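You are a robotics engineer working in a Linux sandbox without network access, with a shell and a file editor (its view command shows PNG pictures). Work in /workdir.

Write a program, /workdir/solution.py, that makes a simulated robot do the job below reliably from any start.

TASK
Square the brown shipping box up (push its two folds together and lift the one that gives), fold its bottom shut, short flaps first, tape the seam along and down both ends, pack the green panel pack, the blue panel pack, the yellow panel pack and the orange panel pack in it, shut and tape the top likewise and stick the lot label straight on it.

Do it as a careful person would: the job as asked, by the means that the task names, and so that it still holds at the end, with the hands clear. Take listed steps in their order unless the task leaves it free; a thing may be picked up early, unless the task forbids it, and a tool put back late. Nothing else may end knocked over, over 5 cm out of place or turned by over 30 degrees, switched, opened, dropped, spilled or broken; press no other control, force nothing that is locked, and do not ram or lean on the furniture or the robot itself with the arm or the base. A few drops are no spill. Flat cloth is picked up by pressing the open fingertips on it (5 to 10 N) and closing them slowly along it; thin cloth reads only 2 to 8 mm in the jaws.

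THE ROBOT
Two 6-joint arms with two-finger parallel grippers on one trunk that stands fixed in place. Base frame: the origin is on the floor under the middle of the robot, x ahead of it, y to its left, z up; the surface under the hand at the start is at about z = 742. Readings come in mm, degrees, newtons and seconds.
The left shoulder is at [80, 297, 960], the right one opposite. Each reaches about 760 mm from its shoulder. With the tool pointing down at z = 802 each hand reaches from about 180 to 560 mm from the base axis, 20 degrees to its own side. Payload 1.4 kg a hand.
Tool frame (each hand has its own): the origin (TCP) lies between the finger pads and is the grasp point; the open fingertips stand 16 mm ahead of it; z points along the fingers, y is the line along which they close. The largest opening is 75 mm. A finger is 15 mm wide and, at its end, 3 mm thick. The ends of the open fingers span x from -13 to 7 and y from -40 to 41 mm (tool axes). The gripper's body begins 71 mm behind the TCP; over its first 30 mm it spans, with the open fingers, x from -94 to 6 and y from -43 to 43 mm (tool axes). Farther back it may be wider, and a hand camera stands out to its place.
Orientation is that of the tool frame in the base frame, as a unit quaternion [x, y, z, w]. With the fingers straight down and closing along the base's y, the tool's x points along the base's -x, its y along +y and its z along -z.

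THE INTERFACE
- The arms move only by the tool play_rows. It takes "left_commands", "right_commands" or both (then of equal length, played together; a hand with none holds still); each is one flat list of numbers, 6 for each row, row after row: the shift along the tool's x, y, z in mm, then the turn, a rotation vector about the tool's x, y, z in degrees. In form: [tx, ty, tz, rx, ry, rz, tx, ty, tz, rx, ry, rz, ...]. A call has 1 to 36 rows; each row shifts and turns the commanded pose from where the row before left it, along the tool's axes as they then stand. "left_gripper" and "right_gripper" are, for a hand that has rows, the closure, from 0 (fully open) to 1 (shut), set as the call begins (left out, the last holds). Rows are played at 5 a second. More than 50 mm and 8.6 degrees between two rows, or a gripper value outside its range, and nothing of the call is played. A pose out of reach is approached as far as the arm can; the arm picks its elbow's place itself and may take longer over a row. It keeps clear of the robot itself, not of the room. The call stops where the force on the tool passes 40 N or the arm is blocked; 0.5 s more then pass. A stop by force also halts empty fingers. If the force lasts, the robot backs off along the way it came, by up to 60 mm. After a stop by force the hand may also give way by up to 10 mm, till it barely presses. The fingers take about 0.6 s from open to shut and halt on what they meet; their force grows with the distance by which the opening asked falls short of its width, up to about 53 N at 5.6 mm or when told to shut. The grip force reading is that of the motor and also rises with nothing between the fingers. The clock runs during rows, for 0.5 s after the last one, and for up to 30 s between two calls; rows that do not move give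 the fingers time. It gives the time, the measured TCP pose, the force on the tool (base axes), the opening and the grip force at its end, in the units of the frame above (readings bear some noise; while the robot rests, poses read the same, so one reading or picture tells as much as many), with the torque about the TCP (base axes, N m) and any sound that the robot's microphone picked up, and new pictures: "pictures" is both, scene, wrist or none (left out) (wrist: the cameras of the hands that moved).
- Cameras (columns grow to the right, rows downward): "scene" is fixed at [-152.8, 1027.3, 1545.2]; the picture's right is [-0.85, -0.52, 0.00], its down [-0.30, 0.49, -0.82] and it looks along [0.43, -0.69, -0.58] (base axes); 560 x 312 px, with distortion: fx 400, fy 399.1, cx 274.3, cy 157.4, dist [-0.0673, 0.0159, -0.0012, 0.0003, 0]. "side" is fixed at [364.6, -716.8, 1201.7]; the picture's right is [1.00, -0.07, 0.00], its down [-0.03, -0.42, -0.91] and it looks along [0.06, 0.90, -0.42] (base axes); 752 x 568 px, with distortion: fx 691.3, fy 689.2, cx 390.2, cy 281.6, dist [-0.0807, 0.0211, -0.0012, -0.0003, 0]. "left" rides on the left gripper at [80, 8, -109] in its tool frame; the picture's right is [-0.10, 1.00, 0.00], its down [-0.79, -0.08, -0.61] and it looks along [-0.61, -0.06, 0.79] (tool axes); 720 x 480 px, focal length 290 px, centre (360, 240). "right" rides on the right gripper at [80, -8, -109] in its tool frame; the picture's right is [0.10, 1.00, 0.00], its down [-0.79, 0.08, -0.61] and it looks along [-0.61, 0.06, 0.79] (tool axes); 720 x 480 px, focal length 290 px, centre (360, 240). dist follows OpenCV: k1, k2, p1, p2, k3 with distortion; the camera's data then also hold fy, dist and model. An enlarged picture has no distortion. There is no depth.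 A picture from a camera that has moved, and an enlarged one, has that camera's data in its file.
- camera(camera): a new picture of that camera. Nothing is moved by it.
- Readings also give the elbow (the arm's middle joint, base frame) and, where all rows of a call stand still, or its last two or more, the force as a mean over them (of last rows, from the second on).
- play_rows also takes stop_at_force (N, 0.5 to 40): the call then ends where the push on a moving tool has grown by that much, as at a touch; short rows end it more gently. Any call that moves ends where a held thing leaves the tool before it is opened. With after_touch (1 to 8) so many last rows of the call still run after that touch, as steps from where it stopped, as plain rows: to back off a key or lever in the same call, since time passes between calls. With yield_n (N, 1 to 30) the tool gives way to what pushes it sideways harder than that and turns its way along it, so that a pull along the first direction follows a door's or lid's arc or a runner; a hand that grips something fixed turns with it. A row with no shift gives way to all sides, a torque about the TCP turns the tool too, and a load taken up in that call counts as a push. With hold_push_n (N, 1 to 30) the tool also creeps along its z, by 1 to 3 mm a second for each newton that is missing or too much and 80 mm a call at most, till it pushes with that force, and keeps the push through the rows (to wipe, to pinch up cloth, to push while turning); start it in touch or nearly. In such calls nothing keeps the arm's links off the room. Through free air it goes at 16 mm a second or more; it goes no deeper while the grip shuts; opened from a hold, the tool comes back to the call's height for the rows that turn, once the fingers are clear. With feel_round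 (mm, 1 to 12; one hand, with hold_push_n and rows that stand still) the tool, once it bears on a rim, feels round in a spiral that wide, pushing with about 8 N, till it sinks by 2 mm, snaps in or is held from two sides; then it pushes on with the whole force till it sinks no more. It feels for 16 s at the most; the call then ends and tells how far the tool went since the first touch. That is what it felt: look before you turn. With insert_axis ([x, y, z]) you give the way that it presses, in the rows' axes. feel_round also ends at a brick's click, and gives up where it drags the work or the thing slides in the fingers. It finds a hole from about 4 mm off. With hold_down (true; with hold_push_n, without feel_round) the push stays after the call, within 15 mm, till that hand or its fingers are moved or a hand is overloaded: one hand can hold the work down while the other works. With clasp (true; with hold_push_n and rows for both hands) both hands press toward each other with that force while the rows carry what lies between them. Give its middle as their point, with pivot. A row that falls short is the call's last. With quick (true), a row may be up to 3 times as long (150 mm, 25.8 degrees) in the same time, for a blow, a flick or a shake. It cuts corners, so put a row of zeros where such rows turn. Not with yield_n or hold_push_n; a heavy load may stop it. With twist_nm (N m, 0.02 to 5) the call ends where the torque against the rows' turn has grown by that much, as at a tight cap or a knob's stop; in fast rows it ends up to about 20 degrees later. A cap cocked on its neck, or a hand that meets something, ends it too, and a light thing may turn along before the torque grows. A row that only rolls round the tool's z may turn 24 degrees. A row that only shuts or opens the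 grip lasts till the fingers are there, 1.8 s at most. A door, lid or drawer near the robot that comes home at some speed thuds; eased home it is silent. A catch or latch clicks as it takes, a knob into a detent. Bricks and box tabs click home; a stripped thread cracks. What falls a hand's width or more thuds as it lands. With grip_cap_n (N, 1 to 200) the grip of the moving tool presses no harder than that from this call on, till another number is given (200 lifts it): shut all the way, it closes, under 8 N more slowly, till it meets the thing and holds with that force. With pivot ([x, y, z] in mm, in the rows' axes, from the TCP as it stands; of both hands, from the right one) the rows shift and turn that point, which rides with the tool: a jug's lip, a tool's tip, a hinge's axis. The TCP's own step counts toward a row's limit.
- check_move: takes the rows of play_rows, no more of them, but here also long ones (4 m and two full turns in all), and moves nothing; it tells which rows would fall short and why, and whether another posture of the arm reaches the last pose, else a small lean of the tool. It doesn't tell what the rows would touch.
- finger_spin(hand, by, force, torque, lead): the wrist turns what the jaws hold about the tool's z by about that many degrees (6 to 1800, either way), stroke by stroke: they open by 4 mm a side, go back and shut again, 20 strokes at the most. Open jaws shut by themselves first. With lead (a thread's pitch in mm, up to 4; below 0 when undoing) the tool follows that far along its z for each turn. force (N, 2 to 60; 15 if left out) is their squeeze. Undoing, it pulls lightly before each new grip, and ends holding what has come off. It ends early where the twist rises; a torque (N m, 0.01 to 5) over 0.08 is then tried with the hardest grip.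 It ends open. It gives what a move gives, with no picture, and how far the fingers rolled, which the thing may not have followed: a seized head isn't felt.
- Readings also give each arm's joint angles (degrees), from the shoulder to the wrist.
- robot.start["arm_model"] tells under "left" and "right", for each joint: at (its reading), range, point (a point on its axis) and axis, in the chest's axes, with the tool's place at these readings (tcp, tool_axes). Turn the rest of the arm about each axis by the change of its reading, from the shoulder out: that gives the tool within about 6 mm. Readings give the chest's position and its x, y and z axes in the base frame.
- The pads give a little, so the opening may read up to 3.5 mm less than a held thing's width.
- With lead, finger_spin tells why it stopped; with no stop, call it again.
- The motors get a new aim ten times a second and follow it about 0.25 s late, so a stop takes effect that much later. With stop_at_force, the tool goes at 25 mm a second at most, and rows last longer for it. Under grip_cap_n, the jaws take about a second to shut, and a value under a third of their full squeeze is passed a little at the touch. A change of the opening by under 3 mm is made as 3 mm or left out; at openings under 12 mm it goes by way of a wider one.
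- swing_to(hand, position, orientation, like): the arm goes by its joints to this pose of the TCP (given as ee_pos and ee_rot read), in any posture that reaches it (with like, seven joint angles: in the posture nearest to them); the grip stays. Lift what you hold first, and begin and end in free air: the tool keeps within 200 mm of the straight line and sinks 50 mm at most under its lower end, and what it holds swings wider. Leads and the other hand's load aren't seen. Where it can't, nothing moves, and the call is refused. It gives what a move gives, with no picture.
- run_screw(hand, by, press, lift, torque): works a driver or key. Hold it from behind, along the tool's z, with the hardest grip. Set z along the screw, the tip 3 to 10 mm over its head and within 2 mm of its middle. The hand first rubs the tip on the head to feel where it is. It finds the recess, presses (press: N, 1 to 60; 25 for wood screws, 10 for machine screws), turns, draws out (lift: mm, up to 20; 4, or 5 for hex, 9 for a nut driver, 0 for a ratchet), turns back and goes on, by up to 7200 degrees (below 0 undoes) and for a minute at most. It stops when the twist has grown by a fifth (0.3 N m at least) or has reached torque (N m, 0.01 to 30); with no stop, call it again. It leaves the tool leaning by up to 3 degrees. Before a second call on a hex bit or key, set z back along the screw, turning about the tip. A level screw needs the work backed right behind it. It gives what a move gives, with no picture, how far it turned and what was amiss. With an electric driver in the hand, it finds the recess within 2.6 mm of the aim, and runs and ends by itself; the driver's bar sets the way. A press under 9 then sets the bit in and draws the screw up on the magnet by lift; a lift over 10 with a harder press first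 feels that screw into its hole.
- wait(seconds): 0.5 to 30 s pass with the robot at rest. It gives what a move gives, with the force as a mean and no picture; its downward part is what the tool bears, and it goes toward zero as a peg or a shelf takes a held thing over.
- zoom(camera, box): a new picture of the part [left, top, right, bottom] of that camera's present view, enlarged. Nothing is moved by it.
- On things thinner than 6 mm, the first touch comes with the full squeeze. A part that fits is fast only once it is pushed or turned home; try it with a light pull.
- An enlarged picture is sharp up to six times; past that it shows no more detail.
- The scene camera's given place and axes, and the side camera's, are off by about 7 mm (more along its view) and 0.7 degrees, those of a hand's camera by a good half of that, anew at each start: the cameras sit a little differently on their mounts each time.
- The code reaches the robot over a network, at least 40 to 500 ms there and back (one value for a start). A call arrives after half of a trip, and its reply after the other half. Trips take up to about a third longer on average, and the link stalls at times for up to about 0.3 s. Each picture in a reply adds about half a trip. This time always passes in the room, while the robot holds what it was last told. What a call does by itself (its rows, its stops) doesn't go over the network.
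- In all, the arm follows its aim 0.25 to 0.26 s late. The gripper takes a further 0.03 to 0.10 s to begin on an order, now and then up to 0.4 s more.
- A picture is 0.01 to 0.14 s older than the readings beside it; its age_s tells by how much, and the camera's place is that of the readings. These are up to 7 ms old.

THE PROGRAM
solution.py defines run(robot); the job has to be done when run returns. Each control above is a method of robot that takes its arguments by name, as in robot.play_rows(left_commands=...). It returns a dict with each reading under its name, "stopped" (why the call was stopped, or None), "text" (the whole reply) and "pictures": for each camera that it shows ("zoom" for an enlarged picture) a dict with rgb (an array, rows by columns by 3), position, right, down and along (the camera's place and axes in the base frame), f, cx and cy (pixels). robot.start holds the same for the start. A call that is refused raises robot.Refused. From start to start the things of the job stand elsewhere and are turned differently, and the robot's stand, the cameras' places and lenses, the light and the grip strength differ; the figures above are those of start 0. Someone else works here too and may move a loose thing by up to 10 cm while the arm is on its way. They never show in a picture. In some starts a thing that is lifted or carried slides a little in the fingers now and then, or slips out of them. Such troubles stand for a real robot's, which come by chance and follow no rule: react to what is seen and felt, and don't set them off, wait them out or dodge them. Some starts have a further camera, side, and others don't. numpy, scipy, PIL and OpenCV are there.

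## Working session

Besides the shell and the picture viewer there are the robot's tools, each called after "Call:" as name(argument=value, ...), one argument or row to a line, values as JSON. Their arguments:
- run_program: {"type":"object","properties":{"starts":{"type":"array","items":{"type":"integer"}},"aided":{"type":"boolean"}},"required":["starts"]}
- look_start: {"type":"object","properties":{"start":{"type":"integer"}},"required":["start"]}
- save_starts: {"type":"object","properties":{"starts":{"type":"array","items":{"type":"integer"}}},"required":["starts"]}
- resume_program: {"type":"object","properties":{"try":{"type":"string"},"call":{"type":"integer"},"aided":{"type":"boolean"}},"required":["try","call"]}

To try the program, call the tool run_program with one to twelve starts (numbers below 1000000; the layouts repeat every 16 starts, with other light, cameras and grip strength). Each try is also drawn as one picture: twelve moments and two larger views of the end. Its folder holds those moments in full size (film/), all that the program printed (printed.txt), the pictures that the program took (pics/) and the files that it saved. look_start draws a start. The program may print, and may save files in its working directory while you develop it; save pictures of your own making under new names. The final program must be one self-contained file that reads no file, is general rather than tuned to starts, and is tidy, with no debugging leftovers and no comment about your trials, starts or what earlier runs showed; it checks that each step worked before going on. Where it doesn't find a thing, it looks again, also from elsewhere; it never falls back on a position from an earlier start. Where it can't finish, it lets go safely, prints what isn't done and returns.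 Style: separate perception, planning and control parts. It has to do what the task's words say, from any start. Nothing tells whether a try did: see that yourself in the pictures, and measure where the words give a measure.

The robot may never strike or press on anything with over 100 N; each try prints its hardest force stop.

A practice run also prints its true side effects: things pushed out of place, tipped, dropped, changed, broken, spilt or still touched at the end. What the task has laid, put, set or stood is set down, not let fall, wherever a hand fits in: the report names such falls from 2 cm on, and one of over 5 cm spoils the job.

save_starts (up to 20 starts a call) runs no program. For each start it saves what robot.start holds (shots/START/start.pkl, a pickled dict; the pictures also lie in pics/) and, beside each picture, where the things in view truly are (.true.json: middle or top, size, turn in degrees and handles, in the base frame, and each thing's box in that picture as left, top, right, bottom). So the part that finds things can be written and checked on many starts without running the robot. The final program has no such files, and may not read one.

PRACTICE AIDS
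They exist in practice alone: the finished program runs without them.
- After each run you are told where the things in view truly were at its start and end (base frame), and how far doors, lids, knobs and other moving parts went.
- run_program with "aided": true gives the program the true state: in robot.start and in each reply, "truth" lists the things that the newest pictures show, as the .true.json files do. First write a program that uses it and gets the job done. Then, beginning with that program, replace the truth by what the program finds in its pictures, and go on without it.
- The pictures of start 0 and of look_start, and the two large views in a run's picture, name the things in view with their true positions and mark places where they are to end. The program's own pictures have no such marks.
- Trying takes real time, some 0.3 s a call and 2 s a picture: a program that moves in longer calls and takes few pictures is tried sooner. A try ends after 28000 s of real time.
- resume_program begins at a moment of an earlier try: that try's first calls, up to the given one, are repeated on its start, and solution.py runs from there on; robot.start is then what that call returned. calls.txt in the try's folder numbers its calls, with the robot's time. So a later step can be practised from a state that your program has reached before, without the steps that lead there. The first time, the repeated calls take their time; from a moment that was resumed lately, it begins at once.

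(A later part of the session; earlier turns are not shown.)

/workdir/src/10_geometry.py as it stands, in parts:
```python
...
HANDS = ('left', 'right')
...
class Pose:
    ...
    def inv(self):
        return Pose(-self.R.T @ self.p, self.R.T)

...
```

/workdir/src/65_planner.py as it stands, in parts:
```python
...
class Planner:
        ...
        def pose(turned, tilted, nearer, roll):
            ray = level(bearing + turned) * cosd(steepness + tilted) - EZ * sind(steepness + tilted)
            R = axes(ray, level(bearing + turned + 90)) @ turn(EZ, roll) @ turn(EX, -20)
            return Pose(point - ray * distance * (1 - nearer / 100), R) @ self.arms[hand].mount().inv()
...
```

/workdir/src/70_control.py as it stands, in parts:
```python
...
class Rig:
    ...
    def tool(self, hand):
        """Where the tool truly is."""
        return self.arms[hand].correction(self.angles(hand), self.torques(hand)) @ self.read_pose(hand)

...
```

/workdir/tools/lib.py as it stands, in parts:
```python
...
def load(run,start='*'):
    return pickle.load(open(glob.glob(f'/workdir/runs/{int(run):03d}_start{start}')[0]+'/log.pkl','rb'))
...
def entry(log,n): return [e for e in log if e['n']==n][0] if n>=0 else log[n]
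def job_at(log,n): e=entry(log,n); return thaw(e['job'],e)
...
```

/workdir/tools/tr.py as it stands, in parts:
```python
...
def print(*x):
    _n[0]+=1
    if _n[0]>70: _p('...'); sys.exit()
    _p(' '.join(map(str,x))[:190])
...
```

Call:
run_program(
  starts=[64,71,75,78],
  aided=true,
)

```text
start 64: the program ran to its end; ended at 449 s after 228 calls; force stops 0; side effects: none; picture: runs/072_start64/film.png
truly, at the start (base frame, mm): brown shipping box middle [430.0, 105.0, 744.0], turned -94.0 degrees; green panel pack middle [298.0, 418.0, 760.0], turned -43.0 degrees; brown shipping box inside top [385.0, 108.0, 820.0], turned -94.0 degrees; blue panel pack middle [335.0, 299.0, 760.0], turned 27.0 degrees; yellow panel pack middle [322.0, -218.0, 761.0], turned -16.0 degrees; orange panel pack middle [494.0, -202.0, 760.0], turned 10.0 degrees; lot label middle [397.0, 425.0, 815.0], turned -84.0 degrees; brown shipping box back bottom flap middle [330.0, -38.0, 753.0], turned to 0.0 degrees (shut 90.0, open 0.0); brown shipping box back wall middle [418.0, -44.0, 753.0], turned to 178.0 degrees (shut 90.0, open 0.0); brown shipping box right wall middle [415.0, -80.0, 746.0], turned to 2.0 degrees (shut 90.0, open 0.0); brown shipping box left bottom flap middle [348.0, 147.0, 750.0], turned to 0.0 degrees (shut 90.0, open 0.0); brown shipping box front bottom flap middle [341.0, 112.0, 744.0], turned to 0.0 degrees (shut 90.0, open 0.0); label feeder middle [434.0, 429.0, 777.0], turned -84.0 degrees; brown shipping box back top flap middle [507.0, -51.0, 753.0], turned to 0.0 degrees (shut 90.0, open 0.0); brown shipping box left wall middle [433.0, 140.0, 750.0], turned to 2.0 degrees (shut 90.0, open 0.0); brown shipping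 box front top flap middle [518.0, 98.0, 744.0], turned to 0.0 degrees (shut 90.0, open 0.0)
truly, at the end (base frame, mm): brown shipping box middle [208.0, -36.0, 863.0], turned -84.0 degrees; green panel pack middle [298.0, 418.0, 760.0], turned -43.0 degrees; brown shipping box inside top [283.0, -27.0, 910.0], turned -84.0 degrees; blue panel pack middle [335.0, 299.0, 760.0], turned 27.0 degrees; yellow panel pack middle [322.0, -218.0, 761.0], turned -16.0 degrees; orange panel pack middle [536.0, -264.0, 760.0], turned 5.0 degrees; lot label middle [397.0, 425.0, 815.0], turned -84.0 degrees; brown shipping box back bottom flap middle [358.0, -26.0, 957.0], turned to -0.6 degrees (shut 90.0, open 0.0); brown shipping box front bottom flap middle [225.0, -34.0, 947.0], turned to 32.4 degrees (shut 90.0, open 0.0); brown shipping box left bottom flap middle [273.0, 43.0, 908.0], turned to 97.2 degrees (shut 90.0, open 0.0); brown shipping box right bottom flap middle [293.0, -104.0, 908.0], turned to 96.3 degrees (shut 90.0, open 0.0); brown shipping box back wall middle [361.0, -25.0, 868.0], turned to 92.6 degrees (shut 90.0, open 0.0); brown shipping box left wall middle [272.0, 81.0, 866.0], turned to 87.4 degrees (shut 90.0, open 0.0); brown shipping box right wall middle [297.0, -142.0, 866.0], turned to 87.4 degrees (shut 90.0, open 0.0); brown shipping box back top flap middle [364.0, -25.0, 780.0], turned to 0.5 degrees (shut 90.0, open 0.0); brown shipping box front top flap middle [211.0, -35.0, 774.0], turned to -0.3 degrees (shut 90.0, open 0.0)
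truly, parts that move: brown shipping box back bottom flap turns from 90 (shut) to 0 (open) degrees: 0 at the start, -0.6 to 13.9 on the way, -0.6 at the end; brown shipping box back wall turns from 90 (shut) to 0 (open) degrees: 178 at the start, 45 to 178 on the way, 92.6 at the end; brown shipping box right wall turns from 90 (shut) to 0 (open) degrees: 2 at the start, 2 to 135 on the way, 87.4 at the end; brown shipping box left bottom flap turns from 90 (shut) to 0 (open) degrees: 0 at the start, 0 to 169.9 on the way, 97.2 at the end; brown shipping box front bottom flap turns from 90 (shut) to 0 (open) degrees: 0 at the start, 0 to 70 on the way, 32.4 at the end; brown shipping box back top flap turns from 90 (shut) to 0 (open) degrees: 0 at the start, -2.2 to 1.5 on the way, 0.5 at the end; brown shipping box left wall turns from 90 (shut) to 0 (open) degrees: 2 at the start, 2 to 135 on the way, 87.4 at the end; brown shipping box front top flap turns from 90 (shut) to 0 (open) degrees: 0 at the start, -0.3 to 9.2 on the way, -0.3 at the end
[170] Trying again: the long flaps are blocked.
[190] Trying again: the long flaps are blocked.
[210] Trying again: the long flaps are blocked.
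[228] EXC step 3 Setback('the long flaps are blocked')
[228] ['run:2420', 'persist:1761', 'fold_bottom:2149']

start 71: the program ran to its end; ended at 1382 s after 652 calls; force stops 0; side effects: none; picture: runs/072_start71/film.png
truly, at the start (base frame, mm): brown shipping box middle [363.0, -91.0, 744.0], turned -82.0 degrees; green panel pack middle [317.0, 171.0, 760.0], turned 103.0 degrees; brown shipping box inside top [319.0, -96.0, 820.0], turned -82.0 degrees; blue panel pack middle [550.0, 85.0, 760.0], turned -9.0 degrees; yellow panel pack middle [388.0, -400.0, 761.0], turned 53.0 degrees; orange panel pack middle [596.0, -414.0, 761.0], turned -40.0 degrees; lot label middle [493.0, 214.0, 815.0], turned -74.0 degrees; brown shipping box back wall middle [383.0, -239.0, 753.0], turned to 178.0 degrees (shut 90.0, open 0.0); brown shipping box back bottom flap middle [294.0, -251.0, 753.0], turned to 0.0 degrees (shut 90.0, open 0.0); brown shipping box right wall middle [387.0, -274.0, 746.0], turned to 2.0 degrees (shut 90.0, open 0.0); brown shipping box right bottom flap middle [303.0, -285.0, 746.0], turned to -0.0 degrees (shut 90.0, open 0.0); brown shipping box back top flap middle [471.0, -228.0, 753.0], turned to 0.0 degrees (shut 90.0, open 0.0); brown shipping box front bottom flap middle [275.0, -102.0, 744.0], turned to 0.0 degrees (shut 90.0, open 0.0); brown shipping box left wall middle [358.0, -56.0, 750.0], turned to 2.0 degrees (shut 90.0, open 0.0); brown shipping box left bottom flap middle [274.0, -67.0, 750.0], turned to 0.0 degrees (shut 90.0, open 0.0); brown shipping box right top flap middle [471.0, -263.0, 746.0], turned to -0.0 degrees (shut 90.0, open 0.0)
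truly, at the end (base frame, mm): brown shipping box middle [439.0, 75.0, 794.0], turned -45.0 degrees; green panel pack middle [404.0, 47.0, 768.0], turned 136.0 degrees; brown shipping box inside top [385.0, 21.0, 750.0], turned -45.0 degrees; blue panel pack middle [361.0, 0.0, 767.0], turned -45.0 degrees; yellow panel pack middle [399.0, 53.0, 808.0], turned 136.0 degrees; orange panel pack middle [353.0, 9.0, 808.0], turned 135.0 degrees; lot label middle [422.0, 56.0, 847.0], turned -129.0 degrees; brown shipping box left wall middle [307.0, 99.0, 794.0], turned to 88.5 degrees (shut 90.0, open 0.0); brown shipping box left top flap middle [335.0, 73.0, 841.0], turned to 89.9 degrees (shut 90.0, open 0.0); brown shipping box front top flap middle [412.0, 48.0, 845.0], turned to 90.2 degrees (shut 90.0, open 0.0); red tape gun middle [427.0, -573.0, 769.0], turned -22.0 degrees; label feeder middle [529.0, 225.0, 777.0], turned -74.0 degrees; brown shipping box left bottom flap middle [335.0, 73.0, 747.0], turned to 89.7 degrees (shut 90.0, open 0.0); brown shipping box back wall middle [333.0, -36.0, 794.0], turned to 91.5 degrees (shut 90.0, open 0.0); brown shipping box back top flap middle [360.0, -9.0, 845.0], turned to 90.2 degrees (shut 90.0, open 0.0); brown shipping box right top flap middle [437.0, -33.0, 840.0], turned to 91.9 degrees (shut 90.0, open 0.0)
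truly, parts that move: brown shipping box back wall turns from 90 (shut) to 0 (open) degrees: 178 at the start, 45 to 178 on the way, 91.5 at the end; brown shipping box back bottom flap turns from 90 (shut) to 0 (open) degrees: 0 at the start, 0 to 90.5 on the way, 90 at the end; brown shipping box right wall turns from 90 (shut) to 0 (open) degrees: 2 at the start, 2 to 135 on the way, 88.5 at the end; brown shipping box right bottom flap turns from 90 (shut) to 0 (open) degrees: -0 at the start, -0 to 169.8 on the way, 89.7 at the end; brown shipping box back top flap turns from 90 (shut) to 0 (open) degrees: 0 at the start, -1.4 to 90.4 on the way, 90.2 at the end; brown shipping box front bottom flap turns from 90 (shut) to 0 (open) degrees: 0 at the start, 0 to 90.5 on the way, 90 at the end; brown shipping box left wall turns from 90 (shut) to 0 (open) degrees: 2 at the start, 2 to 135 on the way, 88.5 at the end; brown shipping box left bottom flap turns from 90 (shut) to 0 (open) degrees: 0 at the start, 0 to 170 on the way, 89.7 at the end
[51] Trying again: the grip on the blue panel pack missed.
[159] Trying again: a move was stopped in row 7 (left hand): the held thing left the tool.
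[652] reached step 15 t 1381.5

start 75: the program ran to its end; ended at 1330 s after 585 calls; force stops 0; side effects: none; picture: runs/072_start75/film.png
truly, at the start (base frame, mm): brown shipping box middle [466.0, 58.0, 744.0], turned -82.0 degrees; green panel pack middle [588.0, 227.0, 761.0], turned 160.0 degrees; brown shipping box inside top [421.0, 52.0, 820.0], turned -82.0 degrees; blue panel pack middle [382.0, 225.0, 761.0], turned -95.0 degrees; yellow panel pack middle [414.0, -270.0, 761.0], turned -153.0 degrees; orange panel pack middle [543.0, -287.0, 760.0], turned 8.0 degrees; lot label middle [452.0, 391.0, 815.0], turned -83.0 degrees; brown shipping box left bottom flap middle [376.0, 81.0, 750.0], turned to 0.0 degrees (shut 90.0, open 0.0); brown shipping box left wall middle [461.0, 93.0, 750.0], turned to 2.0 degrees (shut 90.0, open 0.0); brown shipping box front bottom flap middle [378.0, 45.0, 744.0], turned to 0.0 degrees (shut 90.0, open 0.0); brown shipping box back bottom flap middle [399.0, -103.0, 753.0], turned to 0.0 degrees (shut 90.0, open 0.0); brown shipping box left top flap middle [545.0, 105.0, 750.0], turned to 0.0 degrees (shut 90.0, open 0.0); label feeder middle [490.0, 396.0, 777.0], turned -83.0 degrees; brown shipping box front top flap middle [553.0, 70.0, 744.0], turned to 0.0 degrees (shut 90.0, open 0.0); brown shipping box back wall middle [487.0, -90.0, 753.0], turned to 178.0 degrees (shut 90.0, open 0.0); brown shipping box back top flap middle [575.0, -78.0, 753.0], turned to 0.0 degrees (shut 90.0, open 0.0)
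truly, at the end (base frame, mm): brown shipping box middle [464.0, 37.0, 794.0], turned -48.0 degrees; green panel pack middle [429.0, 8.0, 769.0], turned 131.0 degrees; brown shipping box inside top [407.0, -14.0, 750.0], turned -48.0 degrees; blue panel pack middle [384.0, -33.0, 768.0], turned -49.0 degrees; yellow panel pack middle [422.0, 17.0, 809.0], turned -48.0 degrees; orange panel pack middle [375.0, -27.0, 808.0], turned 132.0 degrees; lot label middle [446.0, 11.0, 847.0], turned -137.0 degrees; label feeder middle [490.0, 396.0, 777.0], turned -83.0 degrees; brown shipping box left wall middle [334.0, 67.0, 794.0], turned to 87.4 degrees (shut 90.0, open 0.0); brown shipping box left top flap middle [361.0, 40.0, 841.0], turned to 89.9 degrees (shut 90.0, open 0.0); brown shipping box back wall middle [354.0, -70.0, 794.0], turned to 92.6 degrees (shut 90.0, open 0.0); brown shipping box back top flap middle [382.0, -45.0, 845.0], turned to 90.2 degrees (shut 90.0, open 0.0); brown shipping box right top flap middle [457.0, -72.0, 839.0], turned to 93.0 degrees (shut 90.0, open 0.0); brown shipping box right wall middle [484.0, -100.0, 794.0], turned to 87.4 degrees (shut 90.0, open 0.0); brown shipping box front top flap middle [435.0, 12.0, 845.0], turned to 90.3 degrees (shut 90.0, open 0.0); brown shipping box left bottom flap middle [361.0, 40.0, 747.0], turned to 89.7 degrees (shut 90.0, open 0.0)
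truly, parts that move: brown shipping box left bottom flap turns from 90 (shut) to 0 (open) degrees: 0 at the start, 0 to 170 on the way, 89.7 at the end; brown shipping box left wall turns from 90 (shut) to 0 (open) degrees: 2 at the start, 2 to 135 on the way, 87.4 at the end; brown shipping box front bottom flap turns from 90 (shut) to 0 (open) degrees: 0 at the start, 0 to 90.4 on the way, 90 at the end; brown shipping box back bottom flap turns from 90 (shut) to 0 (open) degrees: 0 at the start, 0 to 90.4 on the way, 90 at the end; brown shipping box left top flap turns from 90 (shut) to 0 (open) degrees: 0 at the start, -0.8 to 98.3 on the way, 89.9 at the end; brown shipping box front top flap turns from 90 (shut) to 0 (open) degrees: 0 at the start, 0 to 90.3 on the way, 90.3 at the end; brown shipping box back wall turns from 90 (shut) to 0 (open) degrees: 178 at the start, 45 to 178 on the way, 92.6 at the end; brown shipping box back top flap turns from 90 (shut) to 0 (open) degrees: 0 at the start, -1.1 to 90.4 on the way, 90.2 at the end
[585] reached step 15 t 1329.8

start 78: the program ran to its end; ended at 1214 s after 698 calls; force stops 0; side effects: none; picture: runs/072_start78/film.png
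truly, at the start (base frame, mm): brown shipping box middle [438.0, -23.0, 744.0], turned -88.0 degrees; green panel pack middle [441.0, 373.0, 760.0], turned -5.0 degrees; brown shipping box inside top [393.0, -24.0, 820.0], turned -88.0 degrees; blue panel pack middle [459.0, 195.0, 760.0], turned 31.0 degrees; yellow panel pack middle [414.0, -341.0, 760.0], turned -29.0 degrees; orange panel pack middle [530.0, -349.0, 760.0], turned -29.0 degrees; lot label middle [544.0, 323.0, 815.0], turned -84.0 degrees; brown shipping box back bottom flap middle [354.0, -175.0, 753.0], turned to 0.0 degrees (shut 90.0, open 0.0); brown shipping box right bottom flap middle [359.0, -210.0, 746.0], turned to -0.0 degrees (shut 90.0, open 0.0); brown shipping box front bottom flap middle [349.0, -25.0, 744.0], turned to 0.0 degrees (shut 90.0, open 0.0); brown shipping box back wall middle [443.0, -172.0, 753.0], turned to 178.0 degrees (shut 90.0, open 0.0); brown shipping box left bottom flap middle [352.0, 10.0, 750.0], turned to 0.0 degrees (shut 90.0, open 0.0); brown shipping box left wall middle [437.0, 12.0, 750.0], turned to 2.0 degrees (shut 90.0, open 0.0); brown shipping box back top flap middle [532.0, -170.0, 753.0], turned to 0.0 degrees (shut 90.0, open 0.0); brown shipping box front top flap middle [527.0, -20.0, 744.0], turned to 0.0 degrees (shut 90.0, open 0.0); brown shipping box left top flap middle [522.0, 15.0, 750.0], turned to 0.0 degrees (shut 90.0, open 0.0)
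truly, at the end (base frame, mm): brown shipping box middle [476.0, 46.0, 794.0], turned -49.0 degrees; green panel pack middle [438.0, 18.0, 767.0], turned -48.0 degrees; brown shipping box inside top [417.0, -4.0, 750.0], turned -49.0 degrees; blue panel pack middle [393.0, -22.0, 768.0], turned -51.0 degrees; yellow panel pack middle [434.0, 26.0, 808.0], turned 132.0 degrees; orange panel pack middle [387.0, -16.0, 808.0], turned 130.0 degrees; lot label middle [516.0, 315.0, 792.0], turned -95.0 degrees; brown shipping box left top flap middle [373.0, 51.0, 841.0], turned to 90.0 degrees (shut 90.0, open 0.0); brown shipping box left wall middle [346.0, 78.0, 794.0], turned to 87.4 degrees (shut 90.0, open 0.0); brown shipping box back top flap middle [392.0, -34.0, 845.0], turned to 90.3 degrees (shut 90.0, open 0.0); brown shipping box back wall middle [364.0, -59.0, 794.0], turned to 92.6 degrees (shut 90.0, open 0.0); brown shipping box right top flap middle [467.0, -63.0, 840.0], turned to 92.0 degrees (shut 90.0, open 0.0); brown shipping box front top flap middle [447.0, 21.0, 845.0], turned to 90.3 degrees (shut 90.0, open 0.0); brown shipping box left bottom flap middle [373.0, 51.0, 747.0], turned to 89.7 degrees (shut 90.0, open 0.0); brown shipping box right wall middle [493.0, -91.0, 794.0], turned to 87.4 degrees (shut 90.0, open 0.0); brown shipping box back bottom flap middle [392.0, -34.0, 744.0], turned to 90.0 degrees (shut 90.0, open 0.0)
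truly, parts that move: brown shipping box back bottom flap turns from 90 (shut) to 0 (open) degrees: 0 at the start, 0 to 90.4 on the way, 90 at the end; brown shipping box right bottom flap turns from 90 (shut) to 0 (open) degrees: -0 at the start, -0 to 169.5 on the way, 89.7 at the end; brown shipping box front bottom flap turns from 90 (shut) to 0 (open) degrees: 0 at the start, 0 to 90.4 on the way, 90 at the end; brown shipping box back wall turns from 90 (shut) to 0 (open) degrees: 178 at the start, 45 to 178 on the way, 92.6 at the end; brown shipping box left bottom flap turns from 90 (shut) to 0 (open) degrees: 0 at the start, 0 to 170.3 on the way, 89.7 at the end; brown shipping box left wall turns from 90 (shut) to 0 (open) degrees: 2 at the start, 2 to 135 on the way, 87.4 at the end; brown shipping box back top flap turns from 90 (shut) to 0 (open) degrees: 0 at the start, -1.8 to 90.4 on the way, 90.3 at the end; brown shipping box front top flap turns from 90 (shut) to 0 (open) degrees: 0 at the start, 0 to 90.3 on the way, 90.3 at the end
[530] Trying again: the label is not in the fingers.
[586] Trying again: the lot label is not to be seen.
[642] Trying again: the lot label is not to be seen.
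[698] EXC step 13 Setback('the lot label is not to be seen')
[698] ['run:2420', 'persist:1761', 'label:2268', 'peel_label:2280', 'find:1830']
```

View /workdir/runs/072_start75/film.png

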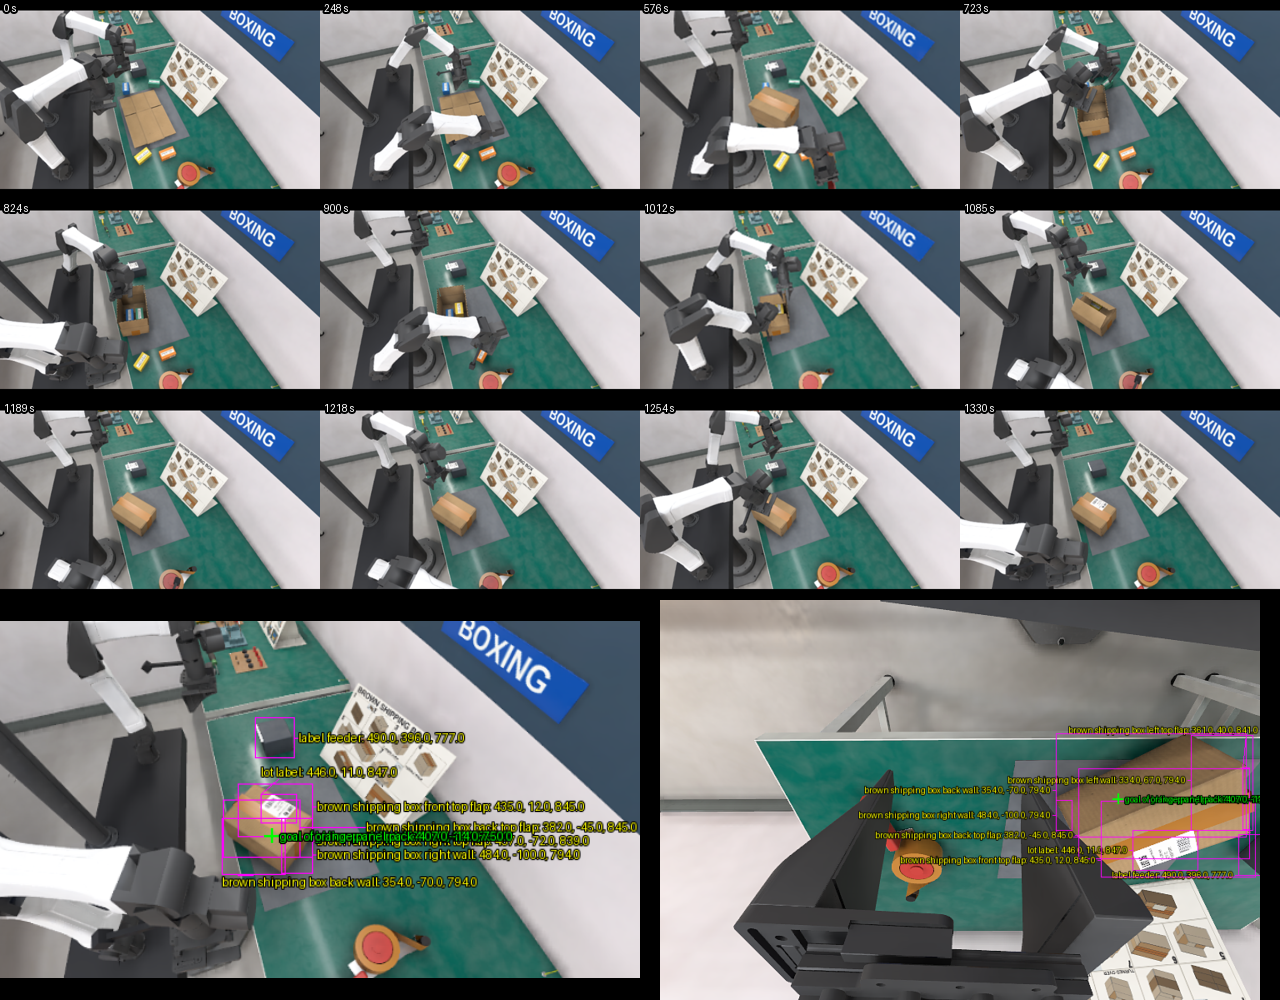

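```bash
cd /workdir && python3 tools/tr.py 72 64 @3 171 -h | cut -c1-190 | head -60
```

```text
145 290s stand_up>see_box>watch_box    mid(420,14,868)y-87 t90 w90 B0/-0/0/0 T0/-0/0/2
       see box [419.4  17.2 917.6] -87.5 [-1.  -2.  -2.9  2.1 -2.3] share 0.94 doubt 1.12 | STEP 3 fold the bottom shut
149 293s fold_bottom>see_box>watch_box    
       see box [418.7  16.1 918. ] -87.6 [-1.6 -2.6 -2.1  2.8 -2.2] share 0.96 doubt 0.85
153 300s fold_bottom>confirm_box    
       conf [419.5  18.7 920.1] -85.0 [-4.7 -2.4 -8.4  1.3 -1.3] share 1.0 doubt 0.69
154 307s fold_bottom>crease LR  l[412,124,884] F[0,-4,0] w0.0 r[418,-85,890] F[-1,3,1] w0.0 mid(420,12,868)y-87 t90 w90 B170/169/0/0 T0/-0/0/2
155 312s fold_bottom>crease LR  l[414,124,1019] F[-3,-1,-1] w0.0 r[421,-93,1030] F[1,0,0] w0.0 mid(420,12,868)y-87 t90 w90 B92/92/0/0 T0/-0/0/2
159 318s fold_bottom>see_box>watch_box    
       see box [419.2  16.2 917.2] -87.4 [ 0.6 85.  85.   2.1 -2.5] share 0.99 doubt 0.65
160 321s fold_long>go>travel L  l[500,45,1022] F[-5,1,-2] w30.5 mid(420,12,868)y-87 t90 w90 B92/92/0/0 T0/-0/0/1
163 329s fold_bottom>fold_long LR  l[464,49,978] F[2,3,-3] w31.1 r[348,-15,997] F[-5,-2,1] w0.0 mid(418,12,868)y-80 t90 w87 B92/91/12/9 T0/-0/0/1
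       ov left 6.06 | ov right 4.25
164 330s fold_bottom>fold_long LR  l[464,49,975] F[7,1,2] w31.1 r[354,-14,994] F[-4,-2,2] w0.0 mid(418,12,868)y-80 t90 w87 B92/91/18/10 T0/-0/0/1
       ov left -5.76 | ov right -7.4
165 331s fold_bottom>fold_long LR  l[461,50,974] F[8,2,2] w31.1 r[360,-13,991] F[-8,-4,4] w0.0 mid(418,12,868)y-80 t90 w87 B92/91/24/12 T0/-0/0/1
       ov left -7.3 | ov right -7.21
166 332s fold_bottom>fold_long LR  l[455,50,973] F[3,3,1] w31.1 r[365,-12,985] F[-7,-1,3] w0.0 mid(413,12,868)y-80 t90 w87 B92/91/36/13 T0/-0/3/-0
       ov left -6.36 | ov right -5.13
167 333s fold_bottom>fold_long LR  l[451,50,972] F[10,1,6] w31.1 r[371,-11,976] F[-6,-1,4] w0.0 mid(410,11,868)y-80 t90 w87 B92/91/50/14 T0/-0/5/-1
       ov left -7.9 | ov right -1.74
168 334s fold_bottom>fold_long LR  l[439,50,967] F[6,1,4] w30.8 r[380,-14,967] F[-3,0,3] w0.0 mid(392,7,868)y-77 t90 w87 B92/91/70/9 T0/-0/9/-2
       ov left -0.15 | ov right 6.13
169 335s fold_bottom>fold_long LR  l[388,51,945] F[3,-1,7] w30.5 r[389,-26,933] F[-2,-1,1] w0.0 mid(333,-6,868)y-72 t90 w87 B92/92/32/2 T0/-0/9/-2
       ov left 44.07 | ov right 28.22
170 338s fold_bottom>fold_long LR  l[483,43,1037] F[-3,0,-2] w30.5 r[332,-11,1052] F[3,0,0] w0.0 mid(355,7,868)y-79 t90 w87 B92/92/32/-0 T0/-0/1/-0
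       PRINT Trying again: the long flaps are blocked.
```

```bash
cd /workdir && cat tools/lf.py; python3 tools/lf.py 72 | head -70
```

```text
exec(open('/workdir/tools/lib.py').read())
def true_box(T):
    b=T['box']; mid=(np.array(b['centre'])+T['box back wall']['centre'])/2
    return flat_pose(mid+EZ*50.5,wrap(b['yaw']+90,180)-90)
for run in sys.argv[1:]:
 for d in sorted(glob.glob('/workdir/runs/%03d_*'%int(run))):
    L=pickle.load(open(d+'/log.pkl','rb'))
    for i,e in enumerate(L[:-1]):
        if e['where'][-1:]==['fold_long']:
            j=job_at(L,e['n']-1); g=j.rig; g.reading=e; g.aim=job_at(L,e['n']).rig.aim; T=e['truth']; B=true_box(T); end='bottom' if e['step']==3 else 'top'
            o='%s %d %s S%.1f/%.1f w%.1f t%.0f dy%.0f'%(d.split('start')[1],e['n'],end[0],T[f'box left {end} flap']['now'],T[f'box right {end} flap']['now'],T['box right wall']['now'],T['box']['tilt'],(j.scene['box'].pose.inv()@B.p)[1])
            for h in HANDS:
                if h+'_commands' not in e['args'] or not g.last[h].push.any(): continue
                s=SIDE[h]; f=max((T[f'box {k} {end} flap'] for k in('front','back')),key=lambda f:s*(B.inv()@f['centre'])[1]); a=f['now']
                rad=B.R@(EZ*cosd(a)-s*EY*sind(a)); nrm=B.R@(-s*EY*cosd(a)-EZ*sind(a)); t=g.tool(h)@g.last[h].at-f['centre']; F=-np.array(e[h+'_force'])
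                o+=' | %s a%.0f r%.0f n%.0f u%.0f Fr%.0f Fn%.0f Fu%.0f'%(h[0],a,t@rad+38,t@nrm,t@B.R[:,0],F@rad,F@nrm,F@B.R[:,0])
            if '|' in o: print(o)
64 163 b S92.3/91.4 w87.4 t90 dy-2 | l a9 r48 n1 u-17 Fr3 Fn2 Fu2 | r a12 r58 n0 u4 Fr0 Fn6 Fu-1
64 164 b S92.3/91.4 w87.4 t90 dy-2 | l a10 r47 n-1 u-18 Fr-0 Fn7 Fu-0 | r a18 r58 n-0 u4 Fr-1 Fn5 Fu-1
64 165 b S92.3/91.4 w87.4 t90 dy-2 | l a12 r47 n-1 u-19 Fr0 Fn9 Fu0 | r a24 r57 n-1 u4 Fr0 Fn9 Fu-2
64 166 b S92.3/91.4 w87.4 t90 dy-6 | l a13 r47 n-1 u-19 Fr0 Fn4 Fu2 | r a36 r57 n-1 u3 Fr1 Fn7 Fu0
64 167 b S92.3/91.4 w87.4 t90 dy-10 | l a14 r47 n-1 u-19 Fr-3 Fn11 Fu-0 | r a50 r58 n-2 u3 Fr1 Fn7 Fu0
64 168 b S92.3/91.4 w87.4 t90 dy-27 | l a9 r41 n-3 u-19 Fr-3 Fn7 Fu-0 | r a70 r74 n-3 u8 Fr2 Fn4 Fu0
64 169 b S92.3/92.0 w87.4 t90 dy-87 | l a2 r12 n-3 u-26 Fr-7 Fn3 Fu-2 | r a32 r66 n118 u29 Fr0 Fn3 Fu-0
64 189 b S97.6/96.7 w87.4 t89 dy-38 | l a2 r47 n-2 u-14 Fr-1 Fn2 Fu-2 | r a33 r94 n29 u8 Fr2 Fn-0 Fu1
64 199 b S97.5/96.7 w87.4 t83 dy-24 | l a2 r39 n-4 u-16 Fr-0 Fn-1 Fu2 | r a32 r87 n25 u13 Fr1 Fn-0 Fu0
64 200 b S97.5/96.6 w87.4 t78 dy-34 | l a2 r18 n-8 u-17 Fr-1 Fn1 Fu0 | r a32 r81 n59 u15 Fr-1 Fn1 Fu0
64 201 b S97.5/96.6 w87.4 t80 dy-33 | l a5 r20 n-7 u-13 Fr-4 Fn4 Fu-1 | r a32 r70 n67 u14 Fr-1 Fn0 Fu-1
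64 202 b S97.5/96.6 w87.4 t81 dy-35 | l a6 r20 n-8 u-13 Fr-3 Fn1 Fu2 | r a32 r65 n71 u12 Fr0 Fn1 Fu-1
64 203 b S97.4/96.6 w88.6 t84 dy-46 | l a2 r18 n-6 u-15 Fr-3 Fn-1 Fu1 | r a32 r66 n80 u14 Fr-1 Fn-0 Fu-0
64 204 b S97.4/96.5 w91.0 t85 dy-44 | l a7 r20 n-5 u-14 Fr-3 Fn2 Fu1 | r a32 r59 n78 u7 Fr1 Fn0 Fu1
64 205 b S97.4/96.5 w91.1 t86 dy-43 | l a9 r20 n-5 u-14 Fr-7 Fn5 Fu-0 | r a32 r57 n76 u6 Fr1 Fn-1 Fu0
64 206 b S97.4/96.5 w91.4 t87 dy-42 | l a11 r20 n-5 u-14 Fr-8 Fn5 Fu-2 | r a32 r56 n74 u4 Fr1 Fn-0 Fu0
64 207 b S97.4/96.5 w91.4 t87 dy-42 | l a11 r20 n-6 u-15 Fr-11 Fn6 Fu-0 | r a32 r55 n73 u4 Fr2 Fn2 Fu1
64 208 b S97.4/96.5 w91.4 t87 dy-42 | l a12 r20 n-6 u-16 Fr-13 Fn6 Fu-1 | r a32 r56 n73 u4 Fr2 Fn1 Fu0
64 209 b S97.4/96.5 w91.3 t87 dy-42 | l a12 r19 n-6 u-16 Fr-15 Fn8 Fu-1 | r a32 r55 n73 u3 Fr1 Fn-0 Fu-0
64 219 b S97.3/96.5 w92.4 t83 dy-20 | l a3 r49 n-2 u-17 Fr-1 Fn3 Fu0 | r a33 r90 n20 u8 Fr0 Fn1 Fu1
64 220 b S97.3/96.4 w92.4 t82 dy-27 | l a4 r38 n-3 u-19 Fr-2 Fn5 Fu-2 | r a32 r82 n49 u3 Fr1 Fn1 Fu1
64 221 b S97.3/96.4 w92.4 t81 dy-29 | l a4 r33 n-4 u-21 Fr-2 Fn4 Fu-2 | r a32 r74 n59 u-0 Fr1 Fn0 Fu0
64 222 b S97.3/96.4 w92.4 t81 dy-30 | l a4 r31 n-4 u-21 Fr-2 Fn4 Fu-1 | r a32 r71 n61 u-2 Fr-0 Fn1 Fu-0
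64 223 b S97.3/96.4 w92.4 t81 dy-31 | l a4 r29 n-6 u-22 Fr-4 Fn6 Fu-3 | r a32 r70 n60 u-2 Fr-0 Fn1 Fu0
64 224 b S97.3/96.4 w92.4 t81 dy-31 | l a4 r27 n-5 u-23 Fr-6 Fn8 Fu-1 | r a32 r68 n61 u-1 Fr1 Fn2 Fu-1
64 225 b S97.3/96.4 w92.4 t81 dy-31 | l a4 r23 n-6 u-25 Fr-7 Fn6 Fu-1 | r a32 r67 n63 u-2 Fr-0 Fn1 Fu-1
64 226 b S97.3/96.4 w92.4 t81 dy-31 | l a5 r20 n-8 u-25 Fr-7 Fn9 Fu-1 | r a32 r64 n64 u-2 Fr1 Fn2 Fu-1
64 227 b S97.3/96.4 w92.4 t82 dy-31 | l a6 r21 n-7 u-25 Fr-10 Fn8 Fu2 | r a32 r59 n63 u-2 Fr1 Fn2 Fu0
71 239 b S93.0/92.7 w87.4 t90 dy0 | l a12 r55 n-0 u-10 Fr0 Fn6 Fu-0 | r a15 r56 n1 u10 Fr-1 Fn6 Fu-1
71 240 b S93.0/92.7 w87.4 t90 dy0 | l a14 r55 n0 u-10 Fr0 Fn8 Fu1 | r a21 r56 n-0 u9 Fr-1 Fn9 Fu-3
71 241 b S93.0/92.7 w87.4 t90 dy-1 | l a19 r55 n0 u-10 Fr-1 Fn5 Fu0 | r a29 r55 n-0 u8 Fr0 Fn8 Fu-1
71 242 b S93.0/92.7 w87.4 t90 dy-2 | l a32 r56 n-0 u-10 Fr-1 Fn8 Fu-1 | r a40 r56 n-1 u8 Fr-1 Fn7 Fu0
71 243 b S93.0/92.7 w87.4 t90 dy-2 | l a43 r56 n-1 u-10 Fr2 Fn8 Fu-1 | r a54 r55 n-2 u8 Fr0 Fn6 Fu2
71 244 b S93.0/92.7 w87.5 t90 dy-4 | l a57 r56 n-2 u-10 Fr1 Fn8 Fu-1 | r a67 r56 n-3 u7 Fr-1 Fn6 Fu1
71 245 b S93.0/92.7 w87.5 t90 dy-4 | l a64 r56 n-2 u-10 Fr1 Fn7 Fu1 | r a80 r51 n-4 u10 Fr-0 Fn6 Fu0
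71 246 b S93.0/92.7 w87.5 t90 dy-4 | l a74 r55 n-3 u-10 Fr1 Fn6 Fu-1 | r a90 r53 n-4 u9 Fr2 Fn8 Fu-0
71 247 b S93.0/92.7 w87.5 t90 dy-3 | l a90 r54 n-4 u-10 Fr-2 Fn5 Fu1 | r a90 r52 n-4 u9 Fr1 Fn8 Fu1
71 248 b S93.0/92.7 w87.5 t90 dy-3 | l a90 r54 n-4 u-10 Fr1 Fn10 Fu1 | r a90 r52 n-4 u10 Fr1 Fn8 Fu-1
71 503 t S98.1/92.1 w88.5 t90 dy4 | r a17 r55 n-2 u6 Fr2 Fn6 Fu-0
71 504 t S98.1/92.1 w88.5 t90 dy4 | r a26 r56 n-1 u6 Fr-1 Fn9 Fu-3
71 505 t S98.1/92.1 w88.5 t90 dy4 | r a31 r53 n-1 u4 Fr-1 Fn8 Fu-3
71 506 t S98.2/92.1 w88.5 t90 dy4 | r a38 r53 n-1 u3 Fr-2 Fn8 Fu-2
71 507 t S98.2/92.1 w88.5 t90 dy4 | r a49 r53 n-2 u3 Fr0 Fn9 Fu-1
71 508 t S98.2/92.1 w88.5 t90 dy4 | r a61 r53 n-3 u3 Fr-1 Fn7 Fu-0
71 509 t S98.2/92.1 w88.5 t90 dy4 | r a79 r48 n-4 u5 Fr2 Fn7 Fu0
71 510 t S98.2/92.1 w88.5 t90 dy4 | r a90 r44 n-4 u3 Fr0 Fn9 Fu-0
71 515 t S90.0/92.1 w88.5 t90 dy3 | l a12 r53 n1 u-7 Fr3 Fn8 Fu-1
71 516 t S90.0/92.1 w88.5 t90 dy3 | l a14 r53 n1 u-6 Fr1 Fn7 Fu0
71 517 t S90.0/92.1 w88.5 t90 dy3 | l a19 r53 n0 u-6 Fr1 Fn8 Fu-2
71 518 t S90.0/92.1 w88.5 t90 dy3 | l a32 r53 n-1 u-7 Fr1 Fn6 Fu-1
71 519 t S90.0/92.1 w88.5 t90 dy3 | l a49 r54 n-2 u-6 Fr5 Fn9 Fu-4
71 520 t S90.0/92.1 w88.5 t90 dy3 | l a67 r58 n-2 u-9 Fr3 Fn6 Fu-1
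71 521 t S90.0/92.1 w88.5 t90 dy3 | l a84 r58 n-3 u-9 Fr1 Fn5 Fu-2
71 522 t S90.0/92.1 w88.5 t90 dy3 | l a89 r57 n-3 u-9 Fr0 Fn9 Fu-0
75 154 b S93.3/93.6 w87.4 t90 dy-1 | l a10 r52 n-1 u-9 Fr2 Fn2 Fu2 | r a14 r59 n0 u7 Fr-0 Fn7 Fu0
75 155 b S93.3/93.6 w87.4 t90 dy-1 | l a12 r52 n-1 u-9 Fr-1 Fn8 Fu-1 | r a20 r58 n-1 u6 Fr-2 Fn8 Fu-2
75 156 b S93.3/93.6 w87.4 t90 dy-2 | l a14 r53 n-1 u-9 Fr-2 Fn8 Fu0 | r a29 r58 n-2 u6 Fr-4 Fn6 Fu-2
75 157 b S93.3/93.6 w87.4 t90 dy-5 | l a17 r53 n-1 u-8 Fr-2 Fn10 Fu-1 | r a35 r58 n-3 u6 Fr-0 Fn7 Fu2
75 158 b S93.3/93.6 w87.5 t90 dy-6 | l a31 r53 n-2 u-8 Fr-1 Fn12 Fu-2 | r a47 r58 n-4 u6 Fr-1 Fn7 Fu2
75 159 b S93.3/93.6 w87.4 t90 dy-7 | l a51 r53 n-4 u-9 Fr2 Fn9 Fu-3 | r a60 r57 n-5 u7 Fr1 Fn8 Fu3
75 160 b S93.2/93.6 w87.5 t90 dy-9 | l a56 r53 n-4 u-9 Fr1 Fn7 Fu-1 | r a79 r61 n-7 u16 Fr0 Fn5 Fu1
75 161 b S93.2/93.6 w87.5 t90 dy-11 | l a67 r51 n-5 u-8 Fr-0 Fn7 Fu-0 | r a90 r60 n-7 u13 Fr-1 Fn8 Fu0
75 162 b S93.2/93.6 w87.5 t90 dy-9 | l a83 r50 n-6 u-8 Fr3 Fn8 Fu-3 | r a90 r58 n-7 u10 Fr0 Fn7 Fu0
75 163 b S93.2/93.6 w87.5 t90 dy-9 | l a90 r49 n-6 u-9 Fr-0 Fn8 Fu1 | r a90 r58 n-7 u9 Fr-1 Fn9 Fu-0
75 437 t S98.2/93.0 w87.4 t90 dy3 | r a17 r57 n-4 u8 Fr2 Fn6 Fu-0
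75 438 t S98.2/93.0 w87.4 t90 dy3 | r a26 r57 n-2 u7 Fr-1 Fn6 Fu-1
75 439 t S98.2/93.0 w87.4 t90 dy3 | r a33 r56 n-3 u7 Fr-2 Fn8 Fu-2
75 440 t S98.3/93.0 w87.4 t90 dy3 | r a42 r56 n-3 u7 Fr-1 Fn6 Fu-1
75 441 t S98.3/93.0 w87.4 t90 dy3 | r a51 r56 n-5 u6 Fr-1 Fn6 Fu-2
75 442 t S98.3/93.0 w87.4 t90 dy3 | r a64 r55 n-5 u7 Fr-1 Fn6 Fu1
BrokenPipeError: [Errno 32] Broken pipe
```

```bash
cd /workdir && cat > /tmp/a.py <<'E'
exec(open('/workdir/tools/lib.py').read())
for s in (64,71,75,78):
    L=load(72,s); n0=[e['n'] for e in L if e['where'][-1:]==['fold_long']][0]
    for n in range(n0,n0+3):
        j=job_at(L,n); g=j.rig; B=j.scene['box'].pose
        print(s,n,'boxz %.1f'%B.p[2],*[(h[0],B.inv()@(g.last[h].pose@g.last[h].at),B.inv()@(g.tool(h)@g.last[h].at)) for h in HANDS])
    print(entry(L,n0)['truth']['box back bottom flap'])
E
python3 /tmp/a.py | sed 's/array//g' | cut -c1-200
```

```text
64 162 boxz 919.0 ('l', ([-9. , 68.3, 60.5]), ([-10.2,  92.7,  61.8])) ('r', ([  9. , -69.9,  55.7]), ([  9. , -89. ,  58.3]))
64 163 boxz 919.0 ('l', ([-9. , 54.6, 57. ]), ([-18.7,  64.6,  47.4])) ('r', ([  9. , -53.7,  51.2]), ([ 13.7, -65.4,  56.9]))
64 164 boxz 919.0 ('l', ([-9. , 50.4, 55.2]), ([-19.2,  65.2,  47.3])) ('r', ([  9. , -48.8,  48.8]), ([ 12.4, -60. ,  55.1]))
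{'name': 'brown shipping box back bottom flap', 'centre': [497.0, 15.0, 957.0], 'handles': [[499.0, -20.0, 987.0]], 'moves': 'turns', 'axis': [0.05, -1.0, 0.0], 'pivot': [497.0, 15.0, 919.0], 'now': 0
71 238 boxz 919.0 ('l', ([-9. , 66.5, 60.3]), ([-9.1, 90.6, 61.8])) ('r', ([  9. , -67.8,  55.4]), ([  7.9, -87.6,  57.7]))
71 239 boxz 919.0 ('l', ([-9. , 50.7, 55.4]), ([-16.6,  64.5,  54.2])) ('r', ([  9. , -49.2,  49. ]), ([ 11.4, -60.5,  54.7]))
71 240 boxz 919.0 ('l', ([-9. , 47.7, 53.9]), ([-16.7,  62.7,  53.7])) ('r', ([  9. , -45.8,  46.9]), ([  9.1, -55.7,  52.4]))
{'name': 'brown shipping box back bottom flap', 'centre': [457.0, 23.0, 957.0], 'handles': [[459.0, -13.0, 987.0]], 'moves': 'turns', 'axis': [0.07, -1.0, 0.0], 'pivot': [457.0, 23.0, 919.0], 'now': 0
75 153 boxz 919.0 ('l', ([-9. , 68.7, 60.6]), ([-8.6, 95.3, 62.8])) ('r', ([  9. , -70.4,  55.7]), ([  8.6, -85.6,  59.7]))
75 154 boxz 919.0 ('l', ([-9. , 53.3, 56.5]), ([-14.2,  65.2,  52. ])) ('r', ([  9. , -52.2,  50.5]), ([ 12.1, -63.5,  57.8]))
75 155 boxz 919.0 ('l', ([-9. , 49.2, 54.6]), ([-14.5,  64.6,  52.4])) ('r', ([  9. , -47.5,  48. ]), ([ 10.1, -58. ,  55.6]))
{'name': 'brown shipping box back bottom flap', 'centre': [491.0, -23.0, 957.0], 'handles': [[489.0, -58.0, 987.0]], 'moves': 'turns', 'axis': [-0.05, -1.0, 0.0], 'pivot': [491.0, -23.0, 919.0], 'now'
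78 139 boxz 919.0 ('l', ([-9. , 68.5, 60.5]), ([-9.9, 95.1, 61.5])) ('r', ([  9. , -70.2,  55.7]), ([  8.1, -84.8,  59.8]))
78 140 boxz 919.0 ('l', ([-9. , 53.9, 56.7]), ([-16.8,  65. ,  51.2])) ('r', ([  9. , -52.9,  50.9]), ([ 10.8, -64.3,  57.9]))
78 141 boxz 919.0 ('l', ([-9. , 49.2, 54.7]), ([-16.8,  63.6,  51.2])) ('r', ([  9. , -47.5,  48. ]), ([  9. , -58.3,  55. ]))
{'name': 'brown shipping box back bottom flap', 'centre': [501.0, -23.0, 957.0], 'handles': [[501.0, -58.0, 987.0]], 'moves': 'turns', 'axis': [-0.02, -1.0, 0.0], 'pivot': [501.0, -23.0, 919.0], 'now'
```

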